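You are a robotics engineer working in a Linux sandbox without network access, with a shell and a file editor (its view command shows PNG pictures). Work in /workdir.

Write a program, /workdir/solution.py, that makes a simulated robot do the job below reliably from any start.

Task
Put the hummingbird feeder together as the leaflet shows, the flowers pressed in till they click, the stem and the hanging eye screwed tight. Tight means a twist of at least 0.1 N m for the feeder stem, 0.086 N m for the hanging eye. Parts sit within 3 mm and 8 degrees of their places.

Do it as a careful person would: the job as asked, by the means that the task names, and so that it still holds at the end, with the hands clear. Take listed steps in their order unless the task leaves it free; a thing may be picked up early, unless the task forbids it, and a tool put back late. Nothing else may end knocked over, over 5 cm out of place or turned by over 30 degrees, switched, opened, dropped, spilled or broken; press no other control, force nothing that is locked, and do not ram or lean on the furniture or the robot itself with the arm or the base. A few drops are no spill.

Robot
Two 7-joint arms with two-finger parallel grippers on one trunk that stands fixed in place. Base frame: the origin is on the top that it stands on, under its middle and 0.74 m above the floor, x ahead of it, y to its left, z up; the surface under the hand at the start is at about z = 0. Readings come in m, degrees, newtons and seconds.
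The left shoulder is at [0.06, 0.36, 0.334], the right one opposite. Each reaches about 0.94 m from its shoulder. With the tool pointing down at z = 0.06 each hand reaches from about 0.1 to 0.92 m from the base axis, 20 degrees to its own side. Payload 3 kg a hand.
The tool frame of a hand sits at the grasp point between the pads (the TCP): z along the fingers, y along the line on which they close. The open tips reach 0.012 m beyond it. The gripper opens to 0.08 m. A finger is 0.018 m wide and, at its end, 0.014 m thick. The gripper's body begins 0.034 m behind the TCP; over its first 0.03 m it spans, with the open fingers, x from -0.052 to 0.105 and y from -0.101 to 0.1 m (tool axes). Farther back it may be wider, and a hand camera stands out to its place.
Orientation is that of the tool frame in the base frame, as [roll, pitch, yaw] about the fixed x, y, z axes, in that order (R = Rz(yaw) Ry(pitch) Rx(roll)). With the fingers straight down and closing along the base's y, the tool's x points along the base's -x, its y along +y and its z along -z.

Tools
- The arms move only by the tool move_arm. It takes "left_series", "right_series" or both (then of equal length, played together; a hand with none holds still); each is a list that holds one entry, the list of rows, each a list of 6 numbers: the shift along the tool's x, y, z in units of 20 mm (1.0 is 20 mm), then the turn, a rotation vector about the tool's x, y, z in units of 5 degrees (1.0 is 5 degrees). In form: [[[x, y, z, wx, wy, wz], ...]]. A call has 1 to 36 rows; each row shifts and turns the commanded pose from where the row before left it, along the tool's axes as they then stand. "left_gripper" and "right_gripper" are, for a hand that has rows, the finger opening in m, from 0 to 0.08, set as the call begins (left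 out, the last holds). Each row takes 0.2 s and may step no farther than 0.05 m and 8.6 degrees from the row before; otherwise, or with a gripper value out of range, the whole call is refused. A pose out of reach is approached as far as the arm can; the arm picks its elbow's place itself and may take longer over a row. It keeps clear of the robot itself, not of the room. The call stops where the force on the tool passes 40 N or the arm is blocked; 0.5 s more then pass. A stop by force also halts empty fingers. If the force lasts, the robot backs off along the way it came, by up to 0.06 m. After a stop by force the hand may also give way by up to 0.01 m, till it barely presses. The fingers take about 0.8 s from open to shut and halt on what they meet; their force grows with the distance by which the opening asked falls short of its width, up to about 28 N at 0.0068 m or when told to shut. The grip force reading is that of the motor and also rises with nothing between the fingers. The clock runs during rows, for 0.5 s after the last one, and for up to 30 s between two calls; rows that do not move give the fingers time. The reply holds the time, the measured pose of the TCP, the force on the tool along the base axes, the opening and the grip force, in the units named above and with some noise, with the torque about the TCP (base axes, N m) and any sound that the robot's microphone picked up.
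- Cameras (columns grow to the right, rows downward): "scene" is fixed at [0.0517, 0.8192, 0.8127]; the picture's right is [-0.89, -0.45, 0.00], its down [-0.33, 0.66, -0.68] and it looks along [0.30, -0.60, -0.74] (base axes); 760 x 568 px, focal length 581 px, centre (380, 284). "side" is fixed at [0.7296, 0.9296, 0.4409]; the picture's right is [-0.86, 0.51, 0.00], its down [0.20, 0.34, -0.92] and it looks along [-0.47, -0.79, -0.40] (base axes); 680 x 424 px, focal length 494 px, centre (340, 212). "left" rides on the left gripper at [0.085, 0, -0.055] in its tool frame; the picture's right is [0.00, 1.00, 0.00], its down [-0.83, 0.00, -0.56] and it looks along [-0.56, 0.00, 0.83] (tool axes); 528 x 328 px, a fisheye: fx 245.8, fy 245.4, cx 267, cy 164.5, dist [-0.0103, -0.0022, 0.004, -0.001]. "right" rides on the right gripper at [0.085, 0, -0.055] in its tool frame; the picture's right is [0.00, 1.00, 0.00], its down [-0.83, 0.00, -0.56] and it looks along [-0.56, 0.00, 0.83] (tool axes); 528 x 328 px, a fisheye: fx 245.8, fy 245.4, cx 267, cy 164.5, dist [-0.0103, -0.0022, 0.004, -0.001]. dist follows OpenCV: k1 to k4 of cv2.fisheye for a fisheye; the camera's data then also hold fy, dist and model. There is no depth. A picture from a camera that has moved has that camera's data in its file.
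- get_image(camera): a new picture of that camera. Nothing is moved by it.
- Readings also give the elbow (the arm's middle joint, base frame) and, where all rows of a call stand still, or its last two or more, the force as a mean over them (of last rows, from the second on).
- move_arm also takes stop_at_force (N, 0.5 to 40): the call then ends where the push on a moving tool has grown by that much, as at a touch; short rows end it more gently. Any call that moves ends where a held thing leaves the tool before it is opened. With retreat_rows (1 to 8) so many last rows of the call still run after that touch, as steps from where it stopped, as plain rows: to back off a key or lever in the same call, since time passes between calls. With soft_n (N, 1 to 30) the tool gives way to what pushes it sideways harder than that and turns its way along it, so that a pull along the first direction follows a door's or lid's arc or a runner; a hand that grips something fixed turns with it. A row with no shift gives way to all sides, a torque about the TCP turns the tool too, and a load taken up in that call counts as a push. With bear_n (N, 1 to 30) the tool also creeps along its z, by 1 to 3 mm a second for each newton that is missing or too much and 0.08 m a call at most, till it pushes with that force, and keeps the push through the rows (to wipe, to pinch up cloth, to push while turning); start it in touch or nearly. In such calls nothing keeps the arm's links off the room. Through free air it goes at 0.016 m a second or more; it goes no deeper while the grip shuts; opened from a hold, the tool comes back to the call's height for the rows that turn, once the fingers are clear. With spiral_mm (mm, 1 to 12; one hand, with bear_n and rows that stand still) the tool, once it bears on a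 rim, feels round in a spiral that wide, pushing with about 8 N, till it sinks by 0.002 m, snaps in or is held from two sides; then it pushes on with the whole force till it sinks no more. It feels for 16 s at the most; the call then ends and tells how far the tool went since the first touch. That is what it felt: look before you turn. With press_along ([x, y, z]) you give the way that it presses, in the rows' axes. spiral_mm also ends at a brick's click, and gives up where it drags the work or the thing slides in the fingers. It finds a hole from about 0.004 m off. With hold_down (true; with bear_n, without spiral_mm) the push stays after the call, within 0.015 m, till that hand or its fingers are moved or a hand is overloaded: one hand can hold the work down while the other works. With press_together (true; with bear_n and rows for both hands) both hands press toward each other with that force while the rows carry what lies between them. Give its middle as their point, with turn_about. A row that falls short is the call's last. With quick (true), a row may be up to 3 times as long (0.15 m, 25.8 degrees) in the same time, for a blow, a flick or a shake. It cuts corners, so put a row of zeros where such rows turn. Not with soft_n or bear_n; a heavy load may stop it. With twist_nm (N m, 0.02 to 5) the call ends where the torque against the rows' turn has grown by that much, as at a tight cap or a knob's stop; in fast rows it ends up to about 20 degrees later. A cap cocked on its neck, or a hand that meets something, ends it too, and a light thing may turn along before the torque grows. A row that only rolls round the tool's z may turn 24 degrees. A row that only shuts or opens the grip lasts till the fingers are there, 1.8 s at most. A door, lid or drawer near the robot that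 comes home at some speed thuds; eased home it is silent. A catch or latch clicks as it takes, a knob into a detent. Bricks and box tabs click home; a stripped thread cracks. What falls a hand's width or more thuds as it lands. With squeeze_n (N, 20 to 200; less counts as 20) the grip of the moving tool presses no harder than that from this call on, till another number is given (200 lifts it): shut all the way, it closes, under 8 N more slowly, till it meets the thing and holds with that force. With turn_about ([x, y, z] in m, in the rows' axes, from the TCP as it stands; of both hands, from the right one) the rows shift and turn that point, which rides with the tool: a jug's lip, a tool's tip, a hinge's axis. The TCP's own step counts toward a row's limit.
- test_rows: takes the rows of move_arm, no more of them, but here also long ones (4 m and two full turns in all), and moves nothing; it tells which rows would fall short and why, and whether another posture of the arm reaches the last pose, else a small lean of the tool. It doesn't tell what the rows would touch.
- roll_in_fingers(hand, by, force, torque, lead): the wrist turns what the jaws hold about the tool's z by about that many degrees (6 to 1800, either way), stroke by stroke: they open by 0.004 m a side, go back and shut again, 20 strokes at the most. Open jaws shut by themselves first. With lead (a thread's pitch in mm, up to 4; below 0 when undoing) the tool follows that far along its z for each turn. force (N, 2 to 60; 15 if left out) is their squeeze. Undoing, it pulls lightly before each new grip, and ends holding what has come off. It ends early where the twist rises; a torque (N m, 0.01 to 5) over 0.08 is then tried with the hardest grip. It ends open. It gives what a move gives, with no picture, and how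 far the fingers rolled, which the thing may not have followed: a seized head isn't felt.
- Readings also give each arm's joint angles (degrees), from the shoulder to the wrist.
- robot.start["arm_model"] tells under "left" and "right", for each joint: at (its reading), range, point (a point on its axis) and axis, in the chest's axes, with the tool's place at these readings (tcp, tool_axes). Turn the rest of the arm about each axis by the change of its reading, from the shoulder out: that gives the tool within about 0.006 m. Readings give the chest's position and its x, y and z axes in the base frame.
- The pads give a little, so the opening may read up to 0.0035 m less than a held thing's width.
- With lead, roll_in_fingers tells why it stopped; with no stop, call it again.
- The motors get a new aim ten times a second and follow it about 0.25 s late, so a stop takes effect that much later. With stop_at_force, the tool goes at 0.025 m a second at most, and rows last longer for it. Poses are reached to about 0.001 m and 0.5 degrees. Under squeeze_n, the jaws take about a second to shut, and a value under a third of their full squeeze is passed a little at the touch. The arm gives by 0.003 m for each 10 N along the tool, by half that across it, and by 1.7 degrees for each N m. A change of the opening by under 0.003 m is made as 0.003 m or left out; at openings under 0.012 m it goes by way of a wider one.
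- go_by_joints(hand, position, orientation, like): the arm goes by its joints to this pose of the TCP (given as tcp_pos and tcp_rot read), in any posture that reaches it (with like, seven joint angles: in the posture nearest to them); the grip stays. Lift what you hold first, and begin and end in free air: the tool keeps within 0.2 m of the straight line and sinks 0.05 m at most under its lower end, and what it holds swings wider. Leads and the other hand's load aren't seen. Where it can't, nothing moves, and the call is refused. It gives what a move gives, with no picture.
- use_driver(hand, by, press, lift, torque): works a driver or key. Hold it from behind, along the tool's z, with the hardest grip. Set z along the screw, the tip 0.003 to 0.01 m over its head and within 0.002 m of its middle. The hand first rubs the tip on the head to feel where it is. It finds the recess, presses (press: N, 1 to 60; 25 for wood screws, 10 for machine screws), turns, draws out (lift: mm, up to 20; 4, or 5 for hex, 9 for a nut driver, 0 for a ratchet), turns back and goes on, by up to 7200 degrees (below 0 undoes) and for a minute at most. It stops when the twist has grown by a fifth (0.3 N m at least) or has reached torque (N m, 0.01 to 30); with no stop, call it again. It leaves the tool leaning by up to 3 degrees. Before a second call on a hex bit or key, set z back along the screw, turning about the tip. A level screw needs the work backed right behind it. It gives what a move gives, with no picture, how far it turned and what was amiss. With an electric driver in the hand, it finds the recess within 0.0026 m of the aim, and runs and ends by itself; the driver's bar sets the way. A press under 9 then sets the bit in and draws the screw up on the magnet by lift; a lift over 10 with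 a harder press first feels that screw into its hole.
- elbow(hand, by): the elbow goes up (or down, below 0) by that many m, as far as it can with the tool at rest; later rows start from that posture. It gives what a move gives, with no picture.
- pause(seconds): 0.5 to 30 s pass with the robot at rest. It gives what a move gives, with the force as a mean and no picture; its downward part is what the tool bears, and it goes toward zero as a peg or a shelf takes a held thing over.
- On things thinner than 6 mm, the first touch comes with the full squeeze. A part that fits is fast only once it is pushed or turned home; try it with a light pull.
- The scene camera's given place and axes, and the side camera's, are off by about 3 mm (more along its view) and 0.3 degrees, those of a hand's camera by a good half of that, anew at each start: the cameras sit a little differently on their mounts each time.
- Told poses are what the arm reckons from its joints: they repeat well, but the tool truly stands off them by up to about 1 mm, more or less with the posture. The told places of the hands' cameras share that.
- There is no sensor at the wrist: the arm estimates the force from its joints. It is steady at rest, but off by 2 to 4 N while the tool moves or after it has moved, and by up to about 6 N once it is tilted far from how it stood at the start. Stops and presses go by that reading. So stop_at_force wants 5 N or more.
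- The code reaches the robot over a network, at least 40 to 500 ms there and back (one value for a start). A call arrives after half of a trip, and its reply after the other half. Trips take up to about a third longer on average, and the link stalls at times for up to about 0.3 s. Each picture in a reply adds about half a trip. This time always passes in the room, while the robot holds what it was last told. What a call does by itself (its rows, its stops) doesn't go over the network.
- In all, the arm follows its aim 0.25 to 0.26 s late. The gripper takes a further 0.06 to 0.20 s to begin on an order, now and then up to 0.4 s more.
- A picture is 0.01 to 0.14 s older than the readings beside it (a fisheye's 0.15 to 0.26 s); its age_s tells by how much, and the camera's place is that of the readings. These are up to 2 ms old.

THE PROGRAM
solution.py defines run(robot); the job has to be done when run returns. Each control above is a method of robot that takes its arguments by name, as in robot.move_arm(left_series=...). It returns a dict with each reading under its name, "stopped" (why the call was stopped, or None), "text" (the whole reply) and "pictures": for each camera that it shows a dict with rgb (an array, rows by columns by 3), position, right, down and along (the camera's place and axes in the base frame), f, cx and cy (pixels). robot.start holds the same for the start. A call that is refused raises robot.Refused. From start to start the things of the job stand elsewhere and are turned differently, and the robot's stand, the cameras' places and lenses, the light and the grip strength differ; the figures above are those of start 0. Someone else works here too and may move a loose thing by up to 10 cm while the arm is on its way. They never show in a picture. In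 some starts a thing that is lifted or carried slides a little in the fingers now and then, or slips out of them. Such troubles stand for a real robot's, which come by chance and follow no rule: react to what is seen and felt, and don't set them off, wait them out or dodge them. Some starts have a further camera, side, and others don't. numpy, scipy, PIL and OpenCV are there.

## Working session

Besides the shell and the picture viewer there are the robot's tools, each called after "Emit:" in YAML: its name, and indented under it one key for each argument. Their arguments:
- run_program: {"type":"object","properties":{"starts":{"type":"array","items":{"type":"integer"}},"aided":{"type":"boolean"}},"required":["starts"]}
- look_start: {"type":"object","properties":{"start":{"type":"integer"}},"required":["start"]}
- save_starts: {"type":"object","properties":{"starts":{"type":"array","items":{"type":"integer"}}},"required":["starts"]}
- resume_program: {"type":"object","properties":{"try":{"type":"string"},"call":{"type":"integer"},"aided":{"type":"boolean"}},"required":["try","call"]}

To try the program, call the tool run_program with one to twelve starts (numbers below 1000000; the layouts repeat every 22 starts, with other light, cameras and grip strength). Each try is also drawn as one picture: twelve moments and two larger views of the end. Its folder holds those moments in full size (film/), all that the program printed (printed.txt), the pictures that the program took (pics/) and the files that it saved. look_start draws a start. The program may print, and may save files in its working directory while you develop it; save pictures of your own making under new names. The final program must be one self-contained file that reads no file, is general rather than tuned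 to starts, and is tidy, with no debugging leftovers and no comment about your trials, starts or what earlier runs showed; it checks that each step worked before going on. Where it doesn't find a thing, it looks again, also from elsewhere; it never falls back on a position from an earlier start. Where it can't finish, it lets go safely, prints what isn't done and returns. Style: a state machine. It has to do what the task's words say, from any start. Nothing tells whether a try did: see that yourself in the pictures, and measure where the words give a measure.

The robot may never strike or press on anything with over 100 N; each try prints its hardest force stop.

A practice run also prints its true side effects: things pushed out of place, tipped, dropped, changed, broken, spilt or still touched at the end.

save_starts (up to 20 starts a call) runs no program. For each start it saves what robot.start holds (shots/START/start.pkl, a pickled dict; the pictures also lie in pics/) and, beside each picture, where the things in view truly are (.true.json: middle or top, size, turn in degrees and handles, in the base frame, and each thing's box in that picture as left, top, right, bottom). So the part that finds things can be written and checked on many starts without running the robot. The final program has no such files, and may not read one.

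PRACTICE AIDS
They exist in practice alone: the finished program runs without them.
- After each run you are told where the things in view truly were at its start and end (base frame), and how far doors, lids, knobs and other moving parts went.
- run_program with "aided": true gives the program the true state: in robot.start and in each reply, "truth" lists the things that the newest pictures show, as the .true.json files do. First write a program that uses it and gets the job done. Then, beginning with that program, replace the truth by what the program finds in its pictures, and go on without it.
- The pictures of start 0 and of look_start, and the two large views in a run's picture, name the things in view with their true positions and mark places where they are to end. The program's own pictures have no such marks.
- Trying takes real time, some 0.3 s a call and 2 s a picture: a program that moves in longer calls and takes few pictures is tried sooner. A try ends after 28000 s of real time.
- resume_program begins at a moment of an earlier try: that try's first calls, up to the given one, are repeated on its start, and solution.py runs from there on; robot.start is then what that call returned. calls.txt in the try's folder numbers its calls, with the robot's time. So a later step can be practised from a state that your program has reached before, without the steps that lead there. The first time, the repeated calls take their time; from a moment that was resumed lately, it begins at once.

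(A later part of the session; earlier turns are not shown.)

```bash
cd /workdir; ls; wc -l src/*; cat tmp/build.sh
```

```text
__pycache__
pics
runs
shots
solution.py
src
start0
tmp
   124 src/a_head.py
   105 src/b_kin.py
   211 src/c_shapes.py
   265 src/d_vision.py
   142 src/e_room.py
   152 src/f_plan.py
   151 src/g_parts.py
   277 src/h_find.py
   219 src/i_world.py
   103 src/k_arms.py
   125 src/m_rig.py
   264 src/n_choose.py
   541 src/p_job.py
  2679 total
#!/bin/bash
# usage: build.sh [extra files] -> solution.py ; SNAP="try call" embeds the state saved at that call
cd /workdir; cat src/[a-y]_*.py "$@" > solution.py
if [ -n "$SNAP" ]; then python - $SNAP >> solution.py <<'PY'
import sys,pickle,zlib,base64
f=open(f'/workdir/runs/{sys.argv[1]}/events.pkl','rb'); got=None
try:
    while True:
        n,tag,b=pickle.load(f)
        if n==int(sys.argv[2]) and tag.startswith('state') and (len(sys.argv)<4 or sys.argv[3] in tag) and got is None: got=(tag,b)
except EOFError: pass
print('SNAP =',(int(sys.argv[2]),base64.b64encode(zlib.compress(got[1])).decode())); print(got[0],file=sys.stderr)
PY
fi
python -m py_compile solution.py && wc -l solution.py
```

```bash
cd /workdir; cat src/p_job.py
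```

```text
# --------------------------------------------------------------------------------------------
# The job
# --------------------------------------------------------------------------------------------

OVERLOOKS = {"left": [(0.3, 0.58), (0.42, 0.36), (0.42, 0.0), (0.28, 0.12)],
             "right": [(0.3, -0.58), (0.42, -0.36), (0.28, -0.12)]}
ROUND_FEEDER = np.array([(0.1, -0.1), (0.1, 0.1), (0.0, 0.0)])
OTHER_PLACES = [(0, 0), (0.06, 0.05), (-0.02, -0.05), (0.12, -0.03)]
FAR_VIEWS = [(0.22, 50, 1.5), (0.28, 45, 2.0), (0.26, 60, 2.2), (0.36, 42, 3.0)]
TOP_VIEWS = [(0.2, 5, 0), (0.24, 5, 0.3), (0.22, 20, 0.4), (0.22, 35, 0.8), (0.3, 25, 1.4),
             *FAR_VIEWS]
SIDE_VIEWS = [(0.15, 34, 0), (0.17, 20, 0.3), (0.17, 50, 0.3), (0.22, 34, 0.6), (0.26, 20, 1.0),
              *FAR_VIEWS]
LOW_VIEWS = [(0.19, 68, 0), (0.22, 68, 0.2), (0.26, 70, 0.5), (0.22, 55, 0.6), (0.26, 55, 0.9),
             (0.31, 65, 1.2)]
IN_HAND = (2, 1, 2, 4, 6, 4)
SLIDES = [(0, 4, 0), (0, 8, 0), (0, -4, 0), (4, 0, 0), (-4, 0, 0), (0, 0, 14), (0, 0, -14),
          (0, 4, 14), (0, 4, -14)]
ON_TABLE = (3, 3, 1, 0.2, 0.2, 2)
ROUND_HOLE = [np.zeros(3), *(apply(turn(2, a + 30 * ring), (1.3 * ring * MM, 0, 0))
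                             for ring in (1, 2) for a in range(0, 360, 60))]
FIRM_PUSH, LIGHT_PUSH, PULL = 5.5 * MM, 1.5 * MM, 8 * MM
PATIENCE = 60


class State(Enum):
    SURVEY = auto()
    CHOOSE = auto()
    INSPECT = auto()
    FETCH = auto()
    PUT_DOWN = auto()
    HAND_OVER = auto()
    ALIGN = auto()
    INSERT = auto()
    START_THREAD = auto()
    RELEASE = auto()
    CHECK = auto()
    SCREW = auto()
    TIGHTEN = auto()
    CHECK_SCREW = auto()
    RECOVER = auto()
    FINISH = auto()
    DONE = auto()


class Job:
    """The state machine. Each state is a method that returns the next state."""

    def __init__(self, robot):
        self.rig = Rig(robot)
        self.arms, self.world = self.rig.arms, self.rig.world
        self.state = State.SURVEY
        self.thing = self.hand = self.seating = None
        self.watching = False
        self.views, self.poor_views, self.troubles = [], [], []
        self.surveys = self.effort = 0
        self.facing = 0.0
        self.setback = None

    def run(self):
        while self.state is not State.DONE:
            self.effort += 1
            if self.effort == PATIENCE:
                self.state = State.FINISH
            try:
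                self.state = getattr(self, self.state.name.lower())()
            except (Setback, ValueError, IndexError) as setback:
                self.setback = str(setback)
                self.state = State.RECOVER if self.effort < PATIENCE else State.DONE

    @property
    def steps_left(self):
        return [step for step in STEPS if self.world.count(step.part) < len(step.places)]

    @property
    def step(self):
        return self.steps_left[0]

    @property
    def load(self):
        return self.rig.load[self.hand]

    def survey(self):
        """Looks over the whole table, each time from other places. With a part in one hand, the
        other one only looks for the feeder."""
        rig, world, views = self.rig, self.world, []
        if not self.surveys:
            for hand in HANDS:
                T = self.arms.tool(hand)
                self.arms.line(hand, moved(T, UP * (0.4 - T[2, 3])))
        busy = any(rig.load.values())
        places = {OTHER[self.hand]: world.basin[:2, 3] + ROUND_FEEDER} if busy else OVERLOOKS
        offset = np.array(OTHER_PLACES[self.surveys % len(OTHER_PLACES)])
        self.surveys += 1
        for hand in places:
            rig.park(OTHER[hand])
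            for place in places[hand]:
                reach = rig.reach(rig.space(hand), overlook(*(place + offset)))
                if reach and rig.try_travel(hand, reach):
                    views.append(rig.look(hand))
        if len(views) < 2:
            raise Setback("the arms find no place to look from")
        if busy:
            world.locate_feeder(world.chart(views))
        else:
            world.survey(views)
        return State.CHOOSE

    def choose(self):
        """Goes on with the part in hand, or picks the loose thing that is likeliest to serve."""
        if any(self.rig.load.values()):
            return State.ALIGN if self.load.setbacks < 3 else State.PUT_DOWN
        if not self.steps_left:
            return State.FINISH
        self.thing = next((thing for thing in self.world.seated if not thing.fast), None)
        if self.thing:
            return State.SCREW if self.thing.to_turn > 0 else State.TIGHTEN
        options = [thing for thing in self.world.loose if self.step.part in thing.kinds]
        if not options:
            raise Setback(f"no {self.step.part.name} is to be seen")
        self.thing = min(options, key=lambda thing: (
            sum(np.linalg.norm(thing.centre - place) < 0.03 for place in self.troubles)
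            + np.linalg.norm(thing.centre - self.world.basin[:3, 3])))
        return State.INSPECT

    def look_at(self, thing, choices, unlike=()):
        """A picture of the thing by the handier camera, from elsewhere than those other views."""
        rig, centre = self.rig, thing.centre

        def too_alike(eye):
            return sum(0.05 * max(35 - angle(eye - centre, view.eye - centre), 0) for view in unlike)

        screens = self.world.known([thing])
        reaches = {hand: rig.viewpoint(rig.own_space(hand), centre, choices, screens, too_alike)
                   for hand in HANDS}
        hand = min(HANDS, key=lambda hand: reaches[hand].cost + 0.7 * rig.is_parked(hand)
                   if reaches[hand] else np.inf)
        rig.park(OTHER[hand])
        rig.travel(hand, reaches[hand])
        return rig.look(hand)

    def inspect(self):
        """Finds out from two sides how the thing and its neighbours lie."""
        world, thing = self.world, self.thing
        farther = 0.0 if thing.small else 0.06
        self.views = []
        for choices in (TOP_VIEWS, SIDE_VIEWS):
            self.views.append(self.look_at(thing, [(d + farther, *more) for d, *more in choices],
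                                           self.views + self.poor_views[-4:]))
            if len(self.views) == 1:
                world.restock(self.views, thing.centre)
                if thing not in world.loose:
                    return State.CHOOSE
        near = [other for other in world.loose if other is not thing and other.small
                and np.linalg.norm((other.centre - thing.centre)[:2]) < 0.1 + farther]
        found = world.identify(thing, self.views)
        for other in near:
            world.identify(other, self.views)
        self.poor_views = [] if found else self.poor_views + self.views
        if not found:
            raise Setback(f"the {thing.part.name} cannot be made out")
        return State.FETCH if thing.part is self.step.part and not self.accept() else State.CHOOSE

    def fetch(self):
        """Takes the thing, after a last look from just above it."""
        rig, arms, world, thing = self.rig, self.arms, self.world, self.thing
        plan = plan_fetch(rig, self.step, thing)
        if plan is None:
            raise Setback(f"there is no room to take the {thing.part.name}")
        hand = self.hand = plan.hand
        rig.park(OTHER[hand])
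        rig.travel(hand, plan.reach)
        views, blockers = [rig.look(hand)] + self.views, world.known([thing])
        fit = refine([Fit(thing.part.shape, thing.T, (3, 3, 0.7, 2, 2, 4))], views, blockers, slack=1)
        if appraise(fit, thing.part, views[:1], blockers).purities[0] < 0.3:
            return State.INSPECT
        T = fit.T @ plan.grip.T
        arms.line(hand, T @ shift(z=-0.03), opening=plan.opening)
        if not arms.line(hand, T, stop_at_force=10):
            raise Setback(f"the fingers met something at the {thing.part.name}")
        arms.shut(hand)
        if arms.opening(hand) < 1.5 * MM:
            raise Setback(f"the fingers missed the {thing.part.name}")
        world.loose.remove(thing)
        rig.load[hand] = Load(thing, inv(arms.tool(hand)) @ fit.T, arms.opening(hand))
        arms.line(hand, lifted(T, plan.rise))
        rig.check_hold(hand)
        as_planned = (-3 * MM < arms.opening(hand) - plan.grip.width < 2 * MM
                      and self.find_load([rig.look(hand)]).supports.max() > 0.4)
        if not as_planned or plan.onward is plan_laying:
            return State.PUT_DOWN
        return State.ALIGN if plan.onward is plan_seat else State.HAND_OVER

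    def find_load(self, views):
        """Corrects the pose of the part in the hand; gives its pose in the first view."""
        tool, load = self.arms.tool(self.hand), self.load

        def slid(x=0, z=0, degrees=0):
            T = tool @ shift(x * MM, 0, z * MM) @ turn(1, degrees) @ load.T
            return refine([Fit(load.thing.part.shape, T, IN_HAND, tool[:3, :3])], views,
                          self.world.known(), slack=1.5)

        fit = slid()
        if fit.supports.max() < 0.6:
            other = max((slid(*guess) for guess in SLIDES), key=Fit.merit)
            fit = other if other.merit() > 1.3 * fit.merit() else fit
        if fit.supports.max() > 0.4:
            load.T = inv(tool) @ fit.T
        return fit

    def put_down(self):
        """Lays the part down in the open, from where it can be taken in a better way."""
        rig, arms, hand, load = self.rig, self.arms, self.hand, self.load
        plan = plan_laying(rig, self.step, hand, load)
        if plan is None:
            raise Setback(f"there is no room to lay the {load.thing.part.name} down")
        rig.park(OTHER[hand])
        rig.travel(hand, plan.reach)
        arms.line(hand, moved(plan.T, UP * 0.015))
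        arms.line(hand, plan.T, stop_at_force=8)
        arms.grip(hand, plan.opening)
        rig.load[hand] = None
        self.thing = Thing(load.thing.kinds, pose(apply(arms.tool(hand) @ load.T,
                                                        load.thing.part.shape.middle)), False)
        self.world.loose.append(self.thing)
        arms.line(hand, arms.aim[hand] @ shift(z=-WITHDRAW))
        arms.line(hand, moved(arms.aim[hand], UP * 0.03), opening=WIDE_OPEN)
        return State.INSPECT

    def hand_over(self):
        """Passes the part to the other hand, which takes it by its upper end."""
        rig, arms, giver, load = self.rig, self.arms, self.hand, self.load
        plan = plan_meeting(rig, self.step, giver, load)
        if plan is None:
            return State.PUT_DOWN
        taker = plan.hand
        rig.park(taker)
        rig.travel(giver, plan.giving)
        rig.travel(taker, plan.reach)
        for back in (0.03, 0.0):
            fit = self.find_load([rig.look(taker), rig.look(giver)])
            if fit.supports.max() < 0.4:
                raise Setback(f"the {load.thing.part.name} cannot be made out in the hand")
            T = fit.T @ plan.grip.T
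            if not arms.line(taker, T @ shift(z=-back), opening=plan.opening, stop_at_force=8):
                raise Setback(f"the fingers met something at the {load.thing.part.name}")
        arms.shut(taker)
        if not -4 * MM < arms.opening(taker) - plan.grip.width < 3 * MM:
            raise Setback(f"the fingers missed the {load.thing.part.name}")
        arms.grip(giver, load.width + 9 * MM)
        rig.load[giver] = None
        rig.load[taker] = Load(load.thing, inv(arms.tool(taker)) @ fit.T, arms.opening(taker))
        self.hand = taker
        arms.line(giver, arms.aim[giver] @ shift(z=-STANDOFF))
        arms.grip(giver, WIDE_OPEN)
        rig.check_hold(taker)
        self.find_load([rig.look(taker), rig.look(giver)])
        return State.ALIGN

    def seat_pose(self, height):
        """The tool pose that holds the part so far above its seat."""
        seat = self.world.base(self.step) @ self.seating.place
        if self.step.spins is ANY_SPIN:
            seat = seat @ turn(2, heading((inv(seat) @ self.arms.tool(self.hand) @ self.load.T)[:, 0]))
        return moved(seat @ inv(self.load.T), UP * height)

    def align(self):
        """Brings the part over its place; both cameras tell how it stands to that place."""
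        rig, arms, world, step, hand = self.rig, self.arms, self.world, self.step, self.hand
        self.seating = plan_seat(rig, step, hand, self.load)
        if self.seating is None:
            return State.HAND_OVER
        rig.park(OTHER[hand])
        rig.travel(hand, self.seating.reach)
        entry = moved(world.base(step) @ self.seating.place, UP * (step.depth + 3 * MM))[:3, 3]
        if step.thread:
            arms.wind(hand, entry, min(20 - arms.wrist_room(hand, -1), -1))
        self.watch(entry)
        for height in (HOVER, 0.008):
            arms.line(hand, self.seat_pose(step.depth + height))
            rig.check_hold(hand)
            self.measure()
        arms.line(hand, self.seat_pose(step.depth + 3 * MM))
        return State.INSERT

    def watch(self, entry):
        """Puts the other hand's camera where it sees the point from the side."""
        rig, hand = self.rig, self.hand
        space = rig.space(OTHER[hand])
        way = [self.seat_pose(z) for z in np.linspace(self.seating.slide, self.step.depth + HOVER, 4)]
        holder = [body for T in way for body in hand_shapes(T, self.seating.opening)]
        space.other_hand += holder + [(PALM, way[0] @ shift(z=-WITHDRAW))]
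        if self.step.thread:
            space.other_hand += [(PALM, wound(way[0], entry, a)) for a in range(30, 360, 30)]
        low = self.seat_pose(self.step.depth)
        own = unit((apply(low, CAMERA_MOUNT[:3, 3]) - entry) * (1, 1, 0))
        self.watching = False
        for _ in range(3):
            reach = rig.viewpoint(
                space, entry, LOW_VIEWS, self.world.known() + hand_shapes(low, self.load.width),
                lambda eye: 1.5 * (own @ unit((eye - entry) * (1, 1, 0))) ** 2)
            if reach is None or reach.cost > 7 or self.watching:
                break
            self.watching = rig.try_travel(OTHER[hand], reach)

    def both_views(self):
        hands = (self.hand, OTHER[self.hand]) if self.watching else (self.hand,)
        return [self.rig.look(hand) for hand in hands]

    def fit_with_base(self, fit, views):
        """Refines the fit of the part together with one of its base, which it gives."""
        shape = self.step.base
        under = Fit(shape, self.world.base(self.step), ON_TABLE)
        refine([fit, under], views, [body for body in self.world.known([self.thing])
                                     if body[0] is not shape], slack=1.5)
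        return under

    def measure(self):
        """Corrects the pose of the part in the hand and that of the feeder by new pictures."""
        views = self.both_views()
        self.find_load(views)
        tool = self.arms.tool(self.hand)
        held = Fit(self.step.part.shape, tool @ self.load.T, IN_HAND, tool[:3, :3])
        under = self.fit_with_base(held, views)
        if held.supports.max() < 0.4 or under.supports.max() < 0.4:
            raise Setback(f"the {self.step.part.name} and its place cannot be made out")
        self.load.T = inv(tool) @ held.T
        self.world.move_feeder(under.T @ inv(under.guess))

    def height(self):
        """How far above its seat the part in the hand is."""
        return self.arms.tool(self.hand)[2, 3] - self.seat_pose(0)[2, 3]

    def insert(self):
        """Lowers the part into its place; if it meets the rim, it feels for the hole round it."""
        arms, step, hand = self.arms, self.step, self.hand
        for offset in ROUND_HOLE:
            if offset.any():
                above = self.seat_pose(step.depth + 3 * MM)
                arms.play(hand, [moved(arms.aim[hand], UP * 3 * MM), moved(above, offset)])
            bottom = moved(self.seat_pose(self.seating.slide or -4 * MM), offset)
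            arms.line(hand, bottom, stop_at_force=10)
            self.rig.check_hold(hand)
            clicked = step.part is FLOWERS and (
                arms.heard() or self.press_home(moved(bottom, -UP * 2 * MM)))
            if clicked or self.height() < step.entered:
                self.world.move_feeder(pose(offset))
                return State.START_THREAD if step.thread else State.RELEASE
        raise Setback(f"the {step.part.name} does not go into its place")

    def press_home(self, bottom):
        """Pushes slowly and firmly down to this pose; tells whether there was a click."""
        self.arms.line(self.hand, bottom, step=1 * MM, stop_at_force=34)
        clicked = self.arms.heard()
        self.arms.line(self.hand, moved(self.arms.tool(self.hand), UP * 0.5 * MM))
        return clicked or self.arms.heard()

    def stroke(self, axis, degrees, push, **options):
        """Turns the part in the fingers clockwise; the push keeps the feeder from turning along.
        Tells by how many degrees the hand went."""
        arms, hand = self.arms, self.hand
        arms.line(hand, moved(arms.aim[hand], -UP * push))
        turned = arms.wind(hand, axis, degrees, PITCH, **options)
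        arms.relax(hand)
        return turned

    def start_thread(self):
        """Gives the part its first stroke. If the thread has caught, the feeder comes along when
        the part is pulled up a little."""
        arms, world, step, hand = self.arms, self.world, self.step, self.hand
        self.facing = heading(world.basin[:, 0])
        turned = self.stroke((arms.aim[hand] @ self.load.T)[:3, 3], arms.wrist_room(hand, 1),
                             FIRM_PUSH)
        low, base = arms.aim[hand], world.base(step)
        arms.line(hand, moved(low, UP * PULL))
        views, blockers = self.both_views(), [b for b in world.known() if b[0] is not step.base]
        fit = max((refine([Fit(step.base, moved(base, UP * z), (1.5, 1.5, 3, 1, 1, 2))], views,
                          blockers, slack=1.5) for z in (0, PULL)), key=Fit.merit)
        if fit.supports.max() > 0.4 and fit.T[2, 3] - base[2, 3] < 0.35 * PULL:
            raise Setback(f"the thread of the {step.part.name} has not caught")
        arms.line(hand, low)
        self.load.thing.fast, self.load.thing.to_turn = False, step.thread.degrees + 30 - turned
        return State.RELEASE

    def release(self):
        """Lets go and draws the hand back."""
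        arms, hand, load = self.arms, self.hand, self.load
        self.thing, load.thing.T = load.thing, self.seat_pose(0) @ load.T
        self.rig.load[hand] = None
        (self.world.loose if self.thing.fast else self.world.seated).append(self.thing)
        self.let_go(self.seating.opening)
        self.seating = None
        return State.CHECK if self.thing.fast else State.SCREW

    def let_go(self, opening):
        arms, hand = self.arms, self.hand
        arms.grip(hand, opening)
        arms.line(hand, arms.aim[hand] @ shift(z=-WITHDRAW))
        arms.line(hand, moved(arms.aim[hand], UP * 0.02), opening=WIDE_OPEN)

    def check(self):
        """Looks whether the part sits in its place; if that is in doubt, it is inspected."""
        fit = Fit(self.thing.part.shape, self.thing.T, (3, 3, 3, 5, 5, 5))
        under = self.fit_with_base(fit, self.both_views())
        if under.supports.max() > 0.4:
            self.world.move_feeder(under.T @ inv(under.guess))
        self.thing.T = fit.T
        return State.CHOOSE if fit.supports.max() > 0.45 and self.accept() else State.INSPECT

    def accept(self):
        """Counts the thing as seated if it is; tells whether."""
        if self.thing.part is not self.step.part or not self.world.seat(self.thing, self.step):
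            return False
        self.effort = 0
        return True

    def come_to_thread(self, candidates):
        """Puts the open fingers round the part that stands on its thread."""
        rig, thing = self.rig, self.thing
        plan = plan_turning(rig, thing, candidates)
        if plan is None:
            raise Setback(f"there is no room to turn the {thing.part.name}")
        hand = self.hand = plan.hand
        rig.park(OTHER[hand])
        rig.travel(hand, plan.reach)
        for back in (0.03, 0.0):
            self.centre_fingers(plan, back)
        return plan

    def centre_fingers(self, plan, back=0.0):
        """Looks where the feeder stands now, and brings the fingers to their grip at the spin that
        the hand has, or that far short of it."""
        arms, hand, thing = self.arms, self.hand, self.thing
        self.world.follow_feeder([self.rig.look(hand)])
        T = moved(thing.T @ plan.grip.T, UP * PITCH * max(thing.to_turn, 0) / 360)
        T = wound(T, thing.T[:3, 3], heading(T[:, 1]) - heading(arms.aim[hand][:, 1]))
        if not arms.line(hand, T @ shift(z=-back), opening=plan.opening, stop_at_force=10):
            raise Setback(f"the fingers met something at the {thing.part.name}")

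    def shut_on_thread(self, plan):
        self.arms.shut(self.hand, SQUEEZE)
        if not -4 * MM < self.arms.opening(self.hand) - plan.grip.width < 3 * MM:
            raise Setback(f"the fingers missed the {self.thing.part.name}")

    def screw(self):
        """Runs the part down its thread, stroke by stroke."""
        arms, thing = self.arms, self.thing
        plan = self.come_to_thread(self.step.thread.running)
        hand = plan.hand
        while thing.to_turn > 0:
            lacking = thing.to_turn + 10 - arms.wrist_room(hand, 1)
            if lacking > 0:
                arms.wind(hand, thing.T[:3, 3], -min(lacking, arms.wrist_room(hand, -1)), step=20)
                self.centre_fingers(plan)
            self.shut_on_thread(plan)
            turned = self.stroke(thing.T[:3, 3], min(thing.to_turn + 1, arms.wrist_room(hand, 1)),
                                 FIRM_PUSH)
            thing.to_turn -= turned
            arms.grip(hand, plan.opening)
            if thing.to_turn > 0 and turned < 20:
                raise Setback(f"the hand has no room to turn the {thing.part.name}")
        self.let_go(plan.opening)
        return State.TIGHTEN

    def tighten(self):
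        """At the end of its thread the part takes the feeder along under a light push. It is then
        turned under a firm push till the pads slip, and the feeder is set back as it faced."""
        arms, world, thing = self.arms, self.world, self.thing
        plan = self.come_to_thread(self.step.thread.firm)
        hand = plan.hand
        self.shut_on_thread(plan)
        self.stroke(thing.T[:3, 3], 16, LIGHT_PUSH, step=3)
        if world.follow_feeder([self.rig.look(hand)]) < 3:
            thing.to_turn = 120.0
            self.let_go(plan.opening)
            return State.SCREW
        self.stroke(thing.T[:3, 3], 22, FIRM_PUSH, step=3)
        world.follow_feeder([self.rig.look(hand)])
        strayed = min(wrap(self.facing - heading(world.basin[:, 0])), 45)
        if strayed > 8:
            axis = thing.T[:3, 3]
            arms.line(hand, moved(arms.aim[hand], UP * PULL / 2))
            world.move_feeder(wound(np.eye(4), axis, arms.wind(hand, axis, -strayed, step=4)))
            arms.line(hand, moved(arms.aim[hand], -UP * PULL / 2))
        self.let_go(plan.opening)
        return State.CHECK_SCREW

    def check_screw(self):
        """Looks from the side whether the tight part has come down to its seat."""
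        world, thing = self.world, self.thing
        world.follow_feeder([self.rig.look(self.hand)])
        view = self.look_at(thing, LOW_VIEWS, self.poor_views[-4:])
        fit = max((Fit(thing.part.shape, thing.T @ turn(2, a), (1.5, 1.5, 3, 1, 1, 20))
                   for a in range(0, max(thing.part.period, 1), 30)),
                  key=lambda fit: self.fit_with_base(fit, [view]) and fit.merit())
        under = self.fit_with_base(fit, [view])
        proud = (inv(under.T @ self.step.places[0]) @ fit.T)[2, 3]
        if fit.support < 0.3 or proud > 2.2 * MM:
            self.poor_views.append(view)
            thing.to_turn = 120.0
            raise Setback(f"the {thing.part.name} is not seen to be down on its seat")
        thing.fast, self.effort, self.poor_views = True, 0, []
        return State.CHOOSE

    def recover(self):
        """Draws both hands back from whatever they are at, to look at everything anew."""
        rig, arms = self.rig, self.arms
        if self.thing:
            self.troubles.append(self.thing.centre)
        for hand in sorted(HANDS, key=lambda hand: rig.load[hand] is not None):
            load, T = rig.load[hand], arms.tool(hand)
            if load:
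                load.setbacks += 1
                rise = self.step.depth + HOVER - self.height() if self.seating else 0.0
                arms.line(hand, moved(T, UP * max(rise, 0.03 * (T[2, 3] < 0.3))))
            elif not rig.is_parked(hand):
                arms.relax(hand)
                arms.grip(hand, arms.opening(hand) + 8 * MM)
                arms.line(hand, T @ shift(z=-WITHDRAW), stop_at_force=15)
                arms.grip(hand, WIDE_OPEN)
        self.seating = None
        return State.SURVEY

    def finish(self):
        """Tells what is not done, lays down what is still held, and takes the hands clear."""
        for step in self.steps_left:
            print(f"Not done: {len(step.places) - self.world.count(step.part)} x {step.part.name}")
        if self.steps_left:
            print(f"The last setback: {self.setback}")
        self.effort = PATIENCE
        if any(self.rig.load.values()):
            self.put_down()
        for hand in HANDS:
            self.rig.park(hand)
        return State.DONE


def run(robot):
    Job(robot).run()
```

```bash
cd /workdir; cat src/a_head.py src/g_parts.py
```

```text
"""Assembles the hummingbird feeder of the leaflet with two arms and their hand cameras."""
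import copy
from enum import Enum, auto
from functools import lru_cache
from itertools import product

import cv2
import numpy as np
from scipy import ndimage
from scipy.linalg import block_diag
from scipy.spatial import ConvexHull
from scipy.spatial.transform import Rotation

HANDS = ("left", "right")
OTHER = {"left": "right", "right": "left"}
UP = np.array([0.0, 0.0, 1.0])
MM = 0.001


class Setback(Exception):
    """A step did not work out; the state machine decides what to try next."""


# --------------------------------------------------------------------------------------------
# Poses (4 x 4 matrices; metres and degrees)
# --------------------------------------------------------------------------------------------

def unit(v):
    v = np.asarray(v, float)
    return v / np.maximum(np.linalg.norm(v, axis=-1, keepdims=True), 1e-12)


def pose(position=(0, 0, 0), rotation=np.eye(3)):
    T = np.eye(4)
    T[:3, :3] = rotation
    T[:3, 3] = position
    return T


def shift(x=0.0, y=0.0, z=0.0):
    return pose((x, y, z))


def turn(axis, degrees):
    """Turn about x, y or z (0, 1, 2); an array of angles gives a stack of poses."""
    a = np.radians(degrees)
    T = np.zeros(np.shape(a) + (4, 4))
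    i, j = (axis + 1) % 3, (axis + 2) % 3
    T[..., axis, axis] = T[..., 3, 3] = 1.0
    T[..., i, i] = T[..., j, j] = np.cos(a)
    T[..., j, i] = np.sin(a)
    T[..., i, j] = -np.sin(a)
    return T


def inv(T):
    out = np.zeros_like(T)
    out[..., :3, :3] = np.swapaxes(T[..., :3, :3], -1, -2)
    out[..., :3, 3] = -np.einsum("...ij,...j->...i", out[..., :3, :3], T[..., :3, 3])
    out[..., 3, 3] = 1.0
    return out


def apply(T, points):
    return np.asarray(points, float) @ np.swapaxes(T[..., :3, :3], -1, -2) + (
        T[:3, 3] if T.ndim == 2 else T[..., None, :3, 3])


def moved(T, by):
    """The pose shifted along the base axes."""
    return pose(by) @ T


def wound(T, axis, degrees):
    """The pose turned clockwise about the vertical through a point."""
    return pose(axis) @ turn(2, -degrees) @ pose(-axis) @ T


def nudge(step):
    """The pose of a small step: three shifts, then a rotation vector in radians."""
    return pose(step[:3], Rotation.from_rotvec(step[3:6]).as_matrix())


def rotvec(R):
    return Rotation.from_matrix(R).as_rotvec()


def roll_pitch_yaw(T):
    yaw = heading(T[:3, 0])
    R = turn(2, -yaw) @ T
    return [heading((R[1, 1], -R[1, 2])), heading((R[0, 0], -R[2, 0])), yaw]


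def angle(a, b):
    return np.degrees(np.arccos(np.clip(np.sum(unit(a) * unit(b), axis=-1), -1, 1)))


def gap_between(A, B):
    """Distance (m) and angle (degrees) between two poses."""
    return (np.linalg.norm(A[:3, 3] - B[:3, 3]),
            np.degrees(np.linalg.norm(rotvec(A[:3, :3].T @ B[:3, :3]))))


def blend(A, B, share):
    R = A[:3, :3] @ Rotation.from_rotvec(share * rotvec(A[:3, :3].T @ B[:3, :3])).as_matrix()
    return pose(A[:3, 3] + share * (B[:3, 3] - A[:3, 3]), R)


def heading(v):
    return np.degrees(np.arctan2(v[1], v[0]))


def wrap(degrees, period=360.0):
    return (degrees + period / 2) % period - period / 2


def frame(position, z, y):
    """The pose with this z axis and a y axis as near to y as can be."""
    z = unit(z)
    x = unit(np.cross(y, z))
    return pose(position, np.stack([x, np.cross(z, x), z], axis=1))


DOWN = turn(1, 180.0)


# --------------------------------------------------------------------------------------------
# The parts of the kit and the ways to hold them
# --------------------------------------------------------------------------------------------

class Grip:
    """The tool's pose in the frame of the part, the width between the pads, and a rating. With a
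    fitting grip the part can be seated; it still holds if the tool stays back by spare."""

    def __init__(self, T, width, cost, fitting, spare):
        self.T, self.width, self.cost, self.fitting, self.spare = T, width, cost, fitting, spare

    def backed(self, by):
        return Grip(self.T @ shift(z=-by), self.width, self.cost + 80 * by, self.fitting, 0.0)


def grips(at, width, spins, leans, cost=0.0, fitting=False, back=None, spare=4, skew=np.eye(4)):
    """Grips that come down the z axis of the frame at (mm) and close along its y, spun about
    that z and leaning about that y. With back, the finger tips stay that far above its origin."""
    found = []
    for spin, lean in product(spins, leans):
        T = turn(1, lean) @ DOWN @ shift(z=-3 * MM * abs(np.sin(np.radians(lean))))
        if back is not None:
            T[2, 3] = (back + max(-12 * T[2, 2], -4) + 9 * abs(T[2, 0])) * MM
        T = pose(at[:3, 3] * MM, at[:3, :3]) @ turn(2, spin) @ T @ skew
        found.append(Grip(T, width * MM, cost + 0.25 * (min(abs(lean), 60) / 45) ** 2, fitting,
                          spare * MM))
    return found


def orientations(period, step, most_tilt):
    """Turns that cover all the ways in which a part with this symmetry about z can lie."""
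    count = int(41253 / step ** 2)
    tilts = np.degrees(np.arccos(np.linspace(1, -1, count)))
    leanings = (turn(2, np.arange(count) * 137.508) @ turn(1, tilts)
                @ turn(2, np.arange(count) * -137.508))[tilts <= most_tilt]
    rolls = turn(2, np.arange(0, max(period, 1), step))
    return (leanings[:, None] @ rolls).reshape(-1, 4, 4)


class Part:
    """A kind of part. Its outline is the same after a turn of period degrees about its z (0: any
    turn); twists are the turns that only its holes tell apart."""

    def __init__(self, name, shape, period, holds, step=15, most_tilt=180, twists=(), slide=0.0):
        self.name, self.shape, self.period, self.grips = name, shape, period, holds
        self.turns = orientations(period, step, most_tilt)[:, :3, :3].astype(np.float32)
        self.twists = twists
        self.slide = slide * MM
        self.cell = max(np.linalg.norm(s.corners - shape.middle, axis=1).max()
                        for s in shape.solids) / 14
        self.dots = (thinned(np.concatenate([s.surface(self.cell) for s in shape.solids]),
                             0.8 * self.cell) - shape.middle).astype(np.float32)


ALL_ROUND, BOTH_WAYS, SIDES = range(0, 360, 15), (0, 180), (0, 90, 180, 270)
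COARSE_ROUND = range(0, 360, 30)
FLIP = turn(0, 180)
BAR = shift(PERCH_BAR_X, 0, PERCH_BAR_Z)

PERCHES = Part("perch", PERCH, 360, [
    *grips(shift(z=PERCH_PEG), 12.2, BOTH_WAYS, range(-48, 49, 8), 0, True, 1.5, 8),
    *grips(shift(z=PERCH_PEG) @ FLIP, 8.3, SIDES, range(-90, 91, 15), 0.1, back=3.5),
    *grips(shift(z=26), 12.2, BOTH_WAYS, (-180, -150, -120, -90, -70, 70, 90, 120, 150), 0.4),
    *(grip for side in (-90, 90) for grip in grips(
        BAR @ turn(0, side), 5.8, range(0, 360, 45), range(-75, 76, 25), 0.3, back=6, spare=7)),
    *grips(BAR, 44, BOTH_WAYS, range(-180, 180, 20), 0.6, spare=9)])

FLOWERS = Part("feeding flower", FLOWER, 60, [
    *grips(shift(z=FLOWER_DISC), 13.4, ALL_ROUND, range(-50, 51, 10), fitting=True, back=0.8),
    *grips(shift(z=FLOWER_PEG) @ FLIP, 8, COARSE_ROUND, range(-90, 91, 15), 0.1, back=1),
    *grips(shift(z=FLOWER_DISC), 13.4, COARSE_ROUND, (-90, -70, 70, 90), 0.5, back=0.8)])

COVERS = Part("feeder cover", COVER, 0, grips(
    shift(z=COVER_PLATE), 34, ALL_ROUND, range(-40, 41, 10), fitting=True, back=2), 7, 45,
    turn(2, np.arange(0, 90, 3)))

STEMS = Part("feeder stem", STEM, 0, [
    *grips(shift(z=STEM_TOP - 24), 5.8, ALL_ROUND, (0,), fitting=True),
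    *grips(shift(z=STEM_COLLAR - 30), 11.6, ALL_ROUND, (-120, -105, -90, 90, 105, 120))], 5)

GUARDS = Part("rain guard", GUARD, 0, [
    *grips(shift(z=GUARD_DOME), 29.8, ALL_ROUND, (-48, 48), fitting=True, back=2),
    *grips(shift(z=GUARD_DOME), 29.8, ALL_ROUND, (-24, 0, 24), 1.0, True, 2)],
    most_tilt=0, slide=38)

BEADS = Part("bead", BEAD, 0, [
    *(grip for at in (np.eye(4), shift(z=BEAD_TOP) @ FLIP) for grip in grips(
        at, 24.8, COARSE_ROUND, (-20, 0, 20), fitting=at[2, 2] > 0, back=2)),
    *grips(shift(z=BEAD_TOP / 2), 24.8, COARSE_ROUND, (-90, -60, 60, 90), 0.3),
    *grips(shift(z=BEAD_TOP / 2) @ turn(0, 90), 18, (0,), COARSE_ROUND, 0.3)],
    twists=orientations(0, 12, 90), slide=20)

MOATS = Part("ant moat", MOAT, 0, [
    *grips(np.eye(4), 51.6, ALL_ROUND, range(-30, 31, 15), fitting=True, back=6),
    *grips(shift(z=MOAT_RIM) @ FLIP, 51.2, COARSE_ROUND, (-30, 0, 30), 0.1, back=10),
    *grips(shift(z=14), 51.4, COARSE_ROUND, (-120, -90, -60, 60, 90, 120), 0.2)], slide=5)

EYES = Part("hanging eye", EYE, 180, [
    *grips(shift(z=EYE_NUT), 4.2, BOTH_WAYS, (0,), fitting=True, back=2.5),
    *grips(shift(z=EYE_NUT) @ FLIP, 24, COARSE_ROUND, range(-120, 121, 15), back=0.5),
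    *grips(shift(z=EYE_RING_Z + 3), 4.2, BOTH_WAYS, (-90, -60, -30, 30, 60, 90), 0.5)])


class Thread:
    """How many turns a part takes, the grips to run it down with, and those to tighten it with.
    The pads slip at about the squeeze times half the width that they hold, and that has to be
    well over the twist that counts as tight: 0.3 N m at the stem's collar and at the eye's nut."""

    def __init__(self, turns, running, firm):
        self.degrees, self.running, self.firm = 360.0 * turns, running, firm


PITCH, SQUEEZE = 0.9 * MM, 28
EYE_NUT_GRIPS = grips(shift(z=EYE_NUT - 0.5), 24, COARSE_ROUND, (0,), spare=0)
EYE_THREAD = Thread(6, EYE_NUT_GRIPS, EYE_NUT_GRIPS)
STEM_THREAD = Thread(4, grips(shift(z=STEM_TOP - 22), 5.8, COARSE_ROUND, (0,), spare=0),
                     grips(shift(z=STEM_COLLAR - 1.6), 21.4, ALL_ROUND, (50, 60), spare=0))


class Step:
    """A step of the leaflet: the part goes to each of the places, given in the frame of the base.
    It may be spun by these turns. Depth above its seat it first could touch, and entered above
    it, it can no longer fall off (all in mm)."""

    def __init__(self, part, base, places, spins, depth, entered, thread=None):
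        self.part, self.base, self.spins, self.thread = part, base, spins, thread
        self.places = [pose(T[:3, 3] * MM, T[:3, :3]) for T in places]
        self.depth, self.entered = depth * MM, entered * MM


ANY_SPIN = list(turn(2, np.arange(0, 360, 20)))
FLOWER_SINKS = 8.0
GUARD_SEAT = 46.0
BEAD_SEAT = GUARD_SEAT + GUARD_TOP
MOAT_SEAT = BEAD_SEAT + BEAD_TOP
EYE_SEAT = 142.7

STEPS = [
    Step(PERCHES, BASIN, PERCH_SEATS, [np.eye(4)], PERCH_PEG, 13),
    Step(COVERS, BASIN, [shift(z=BASIN_RIM)], QUARTERS, STUD_TOP - BASIN_RIM, 17),
    Step(FLOWERS, COVER, [Q @ shift(PORT_RADIUS, 0, COVER_PLATE - FLOWER_SINKS) for Q in QUARTERS],
         ANY_SPIN, FLOWER_SINKS + 1, 4),
    Step(STEMS, COVER, [shift(z=POST_TOP - BASIN_RIM)], ANY_SPIN, STUD_TOP - POST_TOP, 6,
         STEM_THREAD),
    Step(GUARDS, STEM, [shift(z=GUARD_SEAT)], ANY_SPIN, STEM_TOP - GUARD_SEAT, 67),
    Step(BEADS, STEM, [shift(z=BEAD_SEAT)], ANY_SPIN, STEM_TOP - BEAD_SEAT, 48),
    Step(MOATS, STEM, [shift(z=MOAT_SEAT)], ANY_SPIN, STEM_TOP - MOAT_SEAT, 31),
    Step(EYES, MOAT, [shift(z=EYE_SEAT - MOAT_SEAT)], ANY_SPIN, STEM_TOP - EYE_SEAT, 9.5,
         EYE_THREAD)]
```

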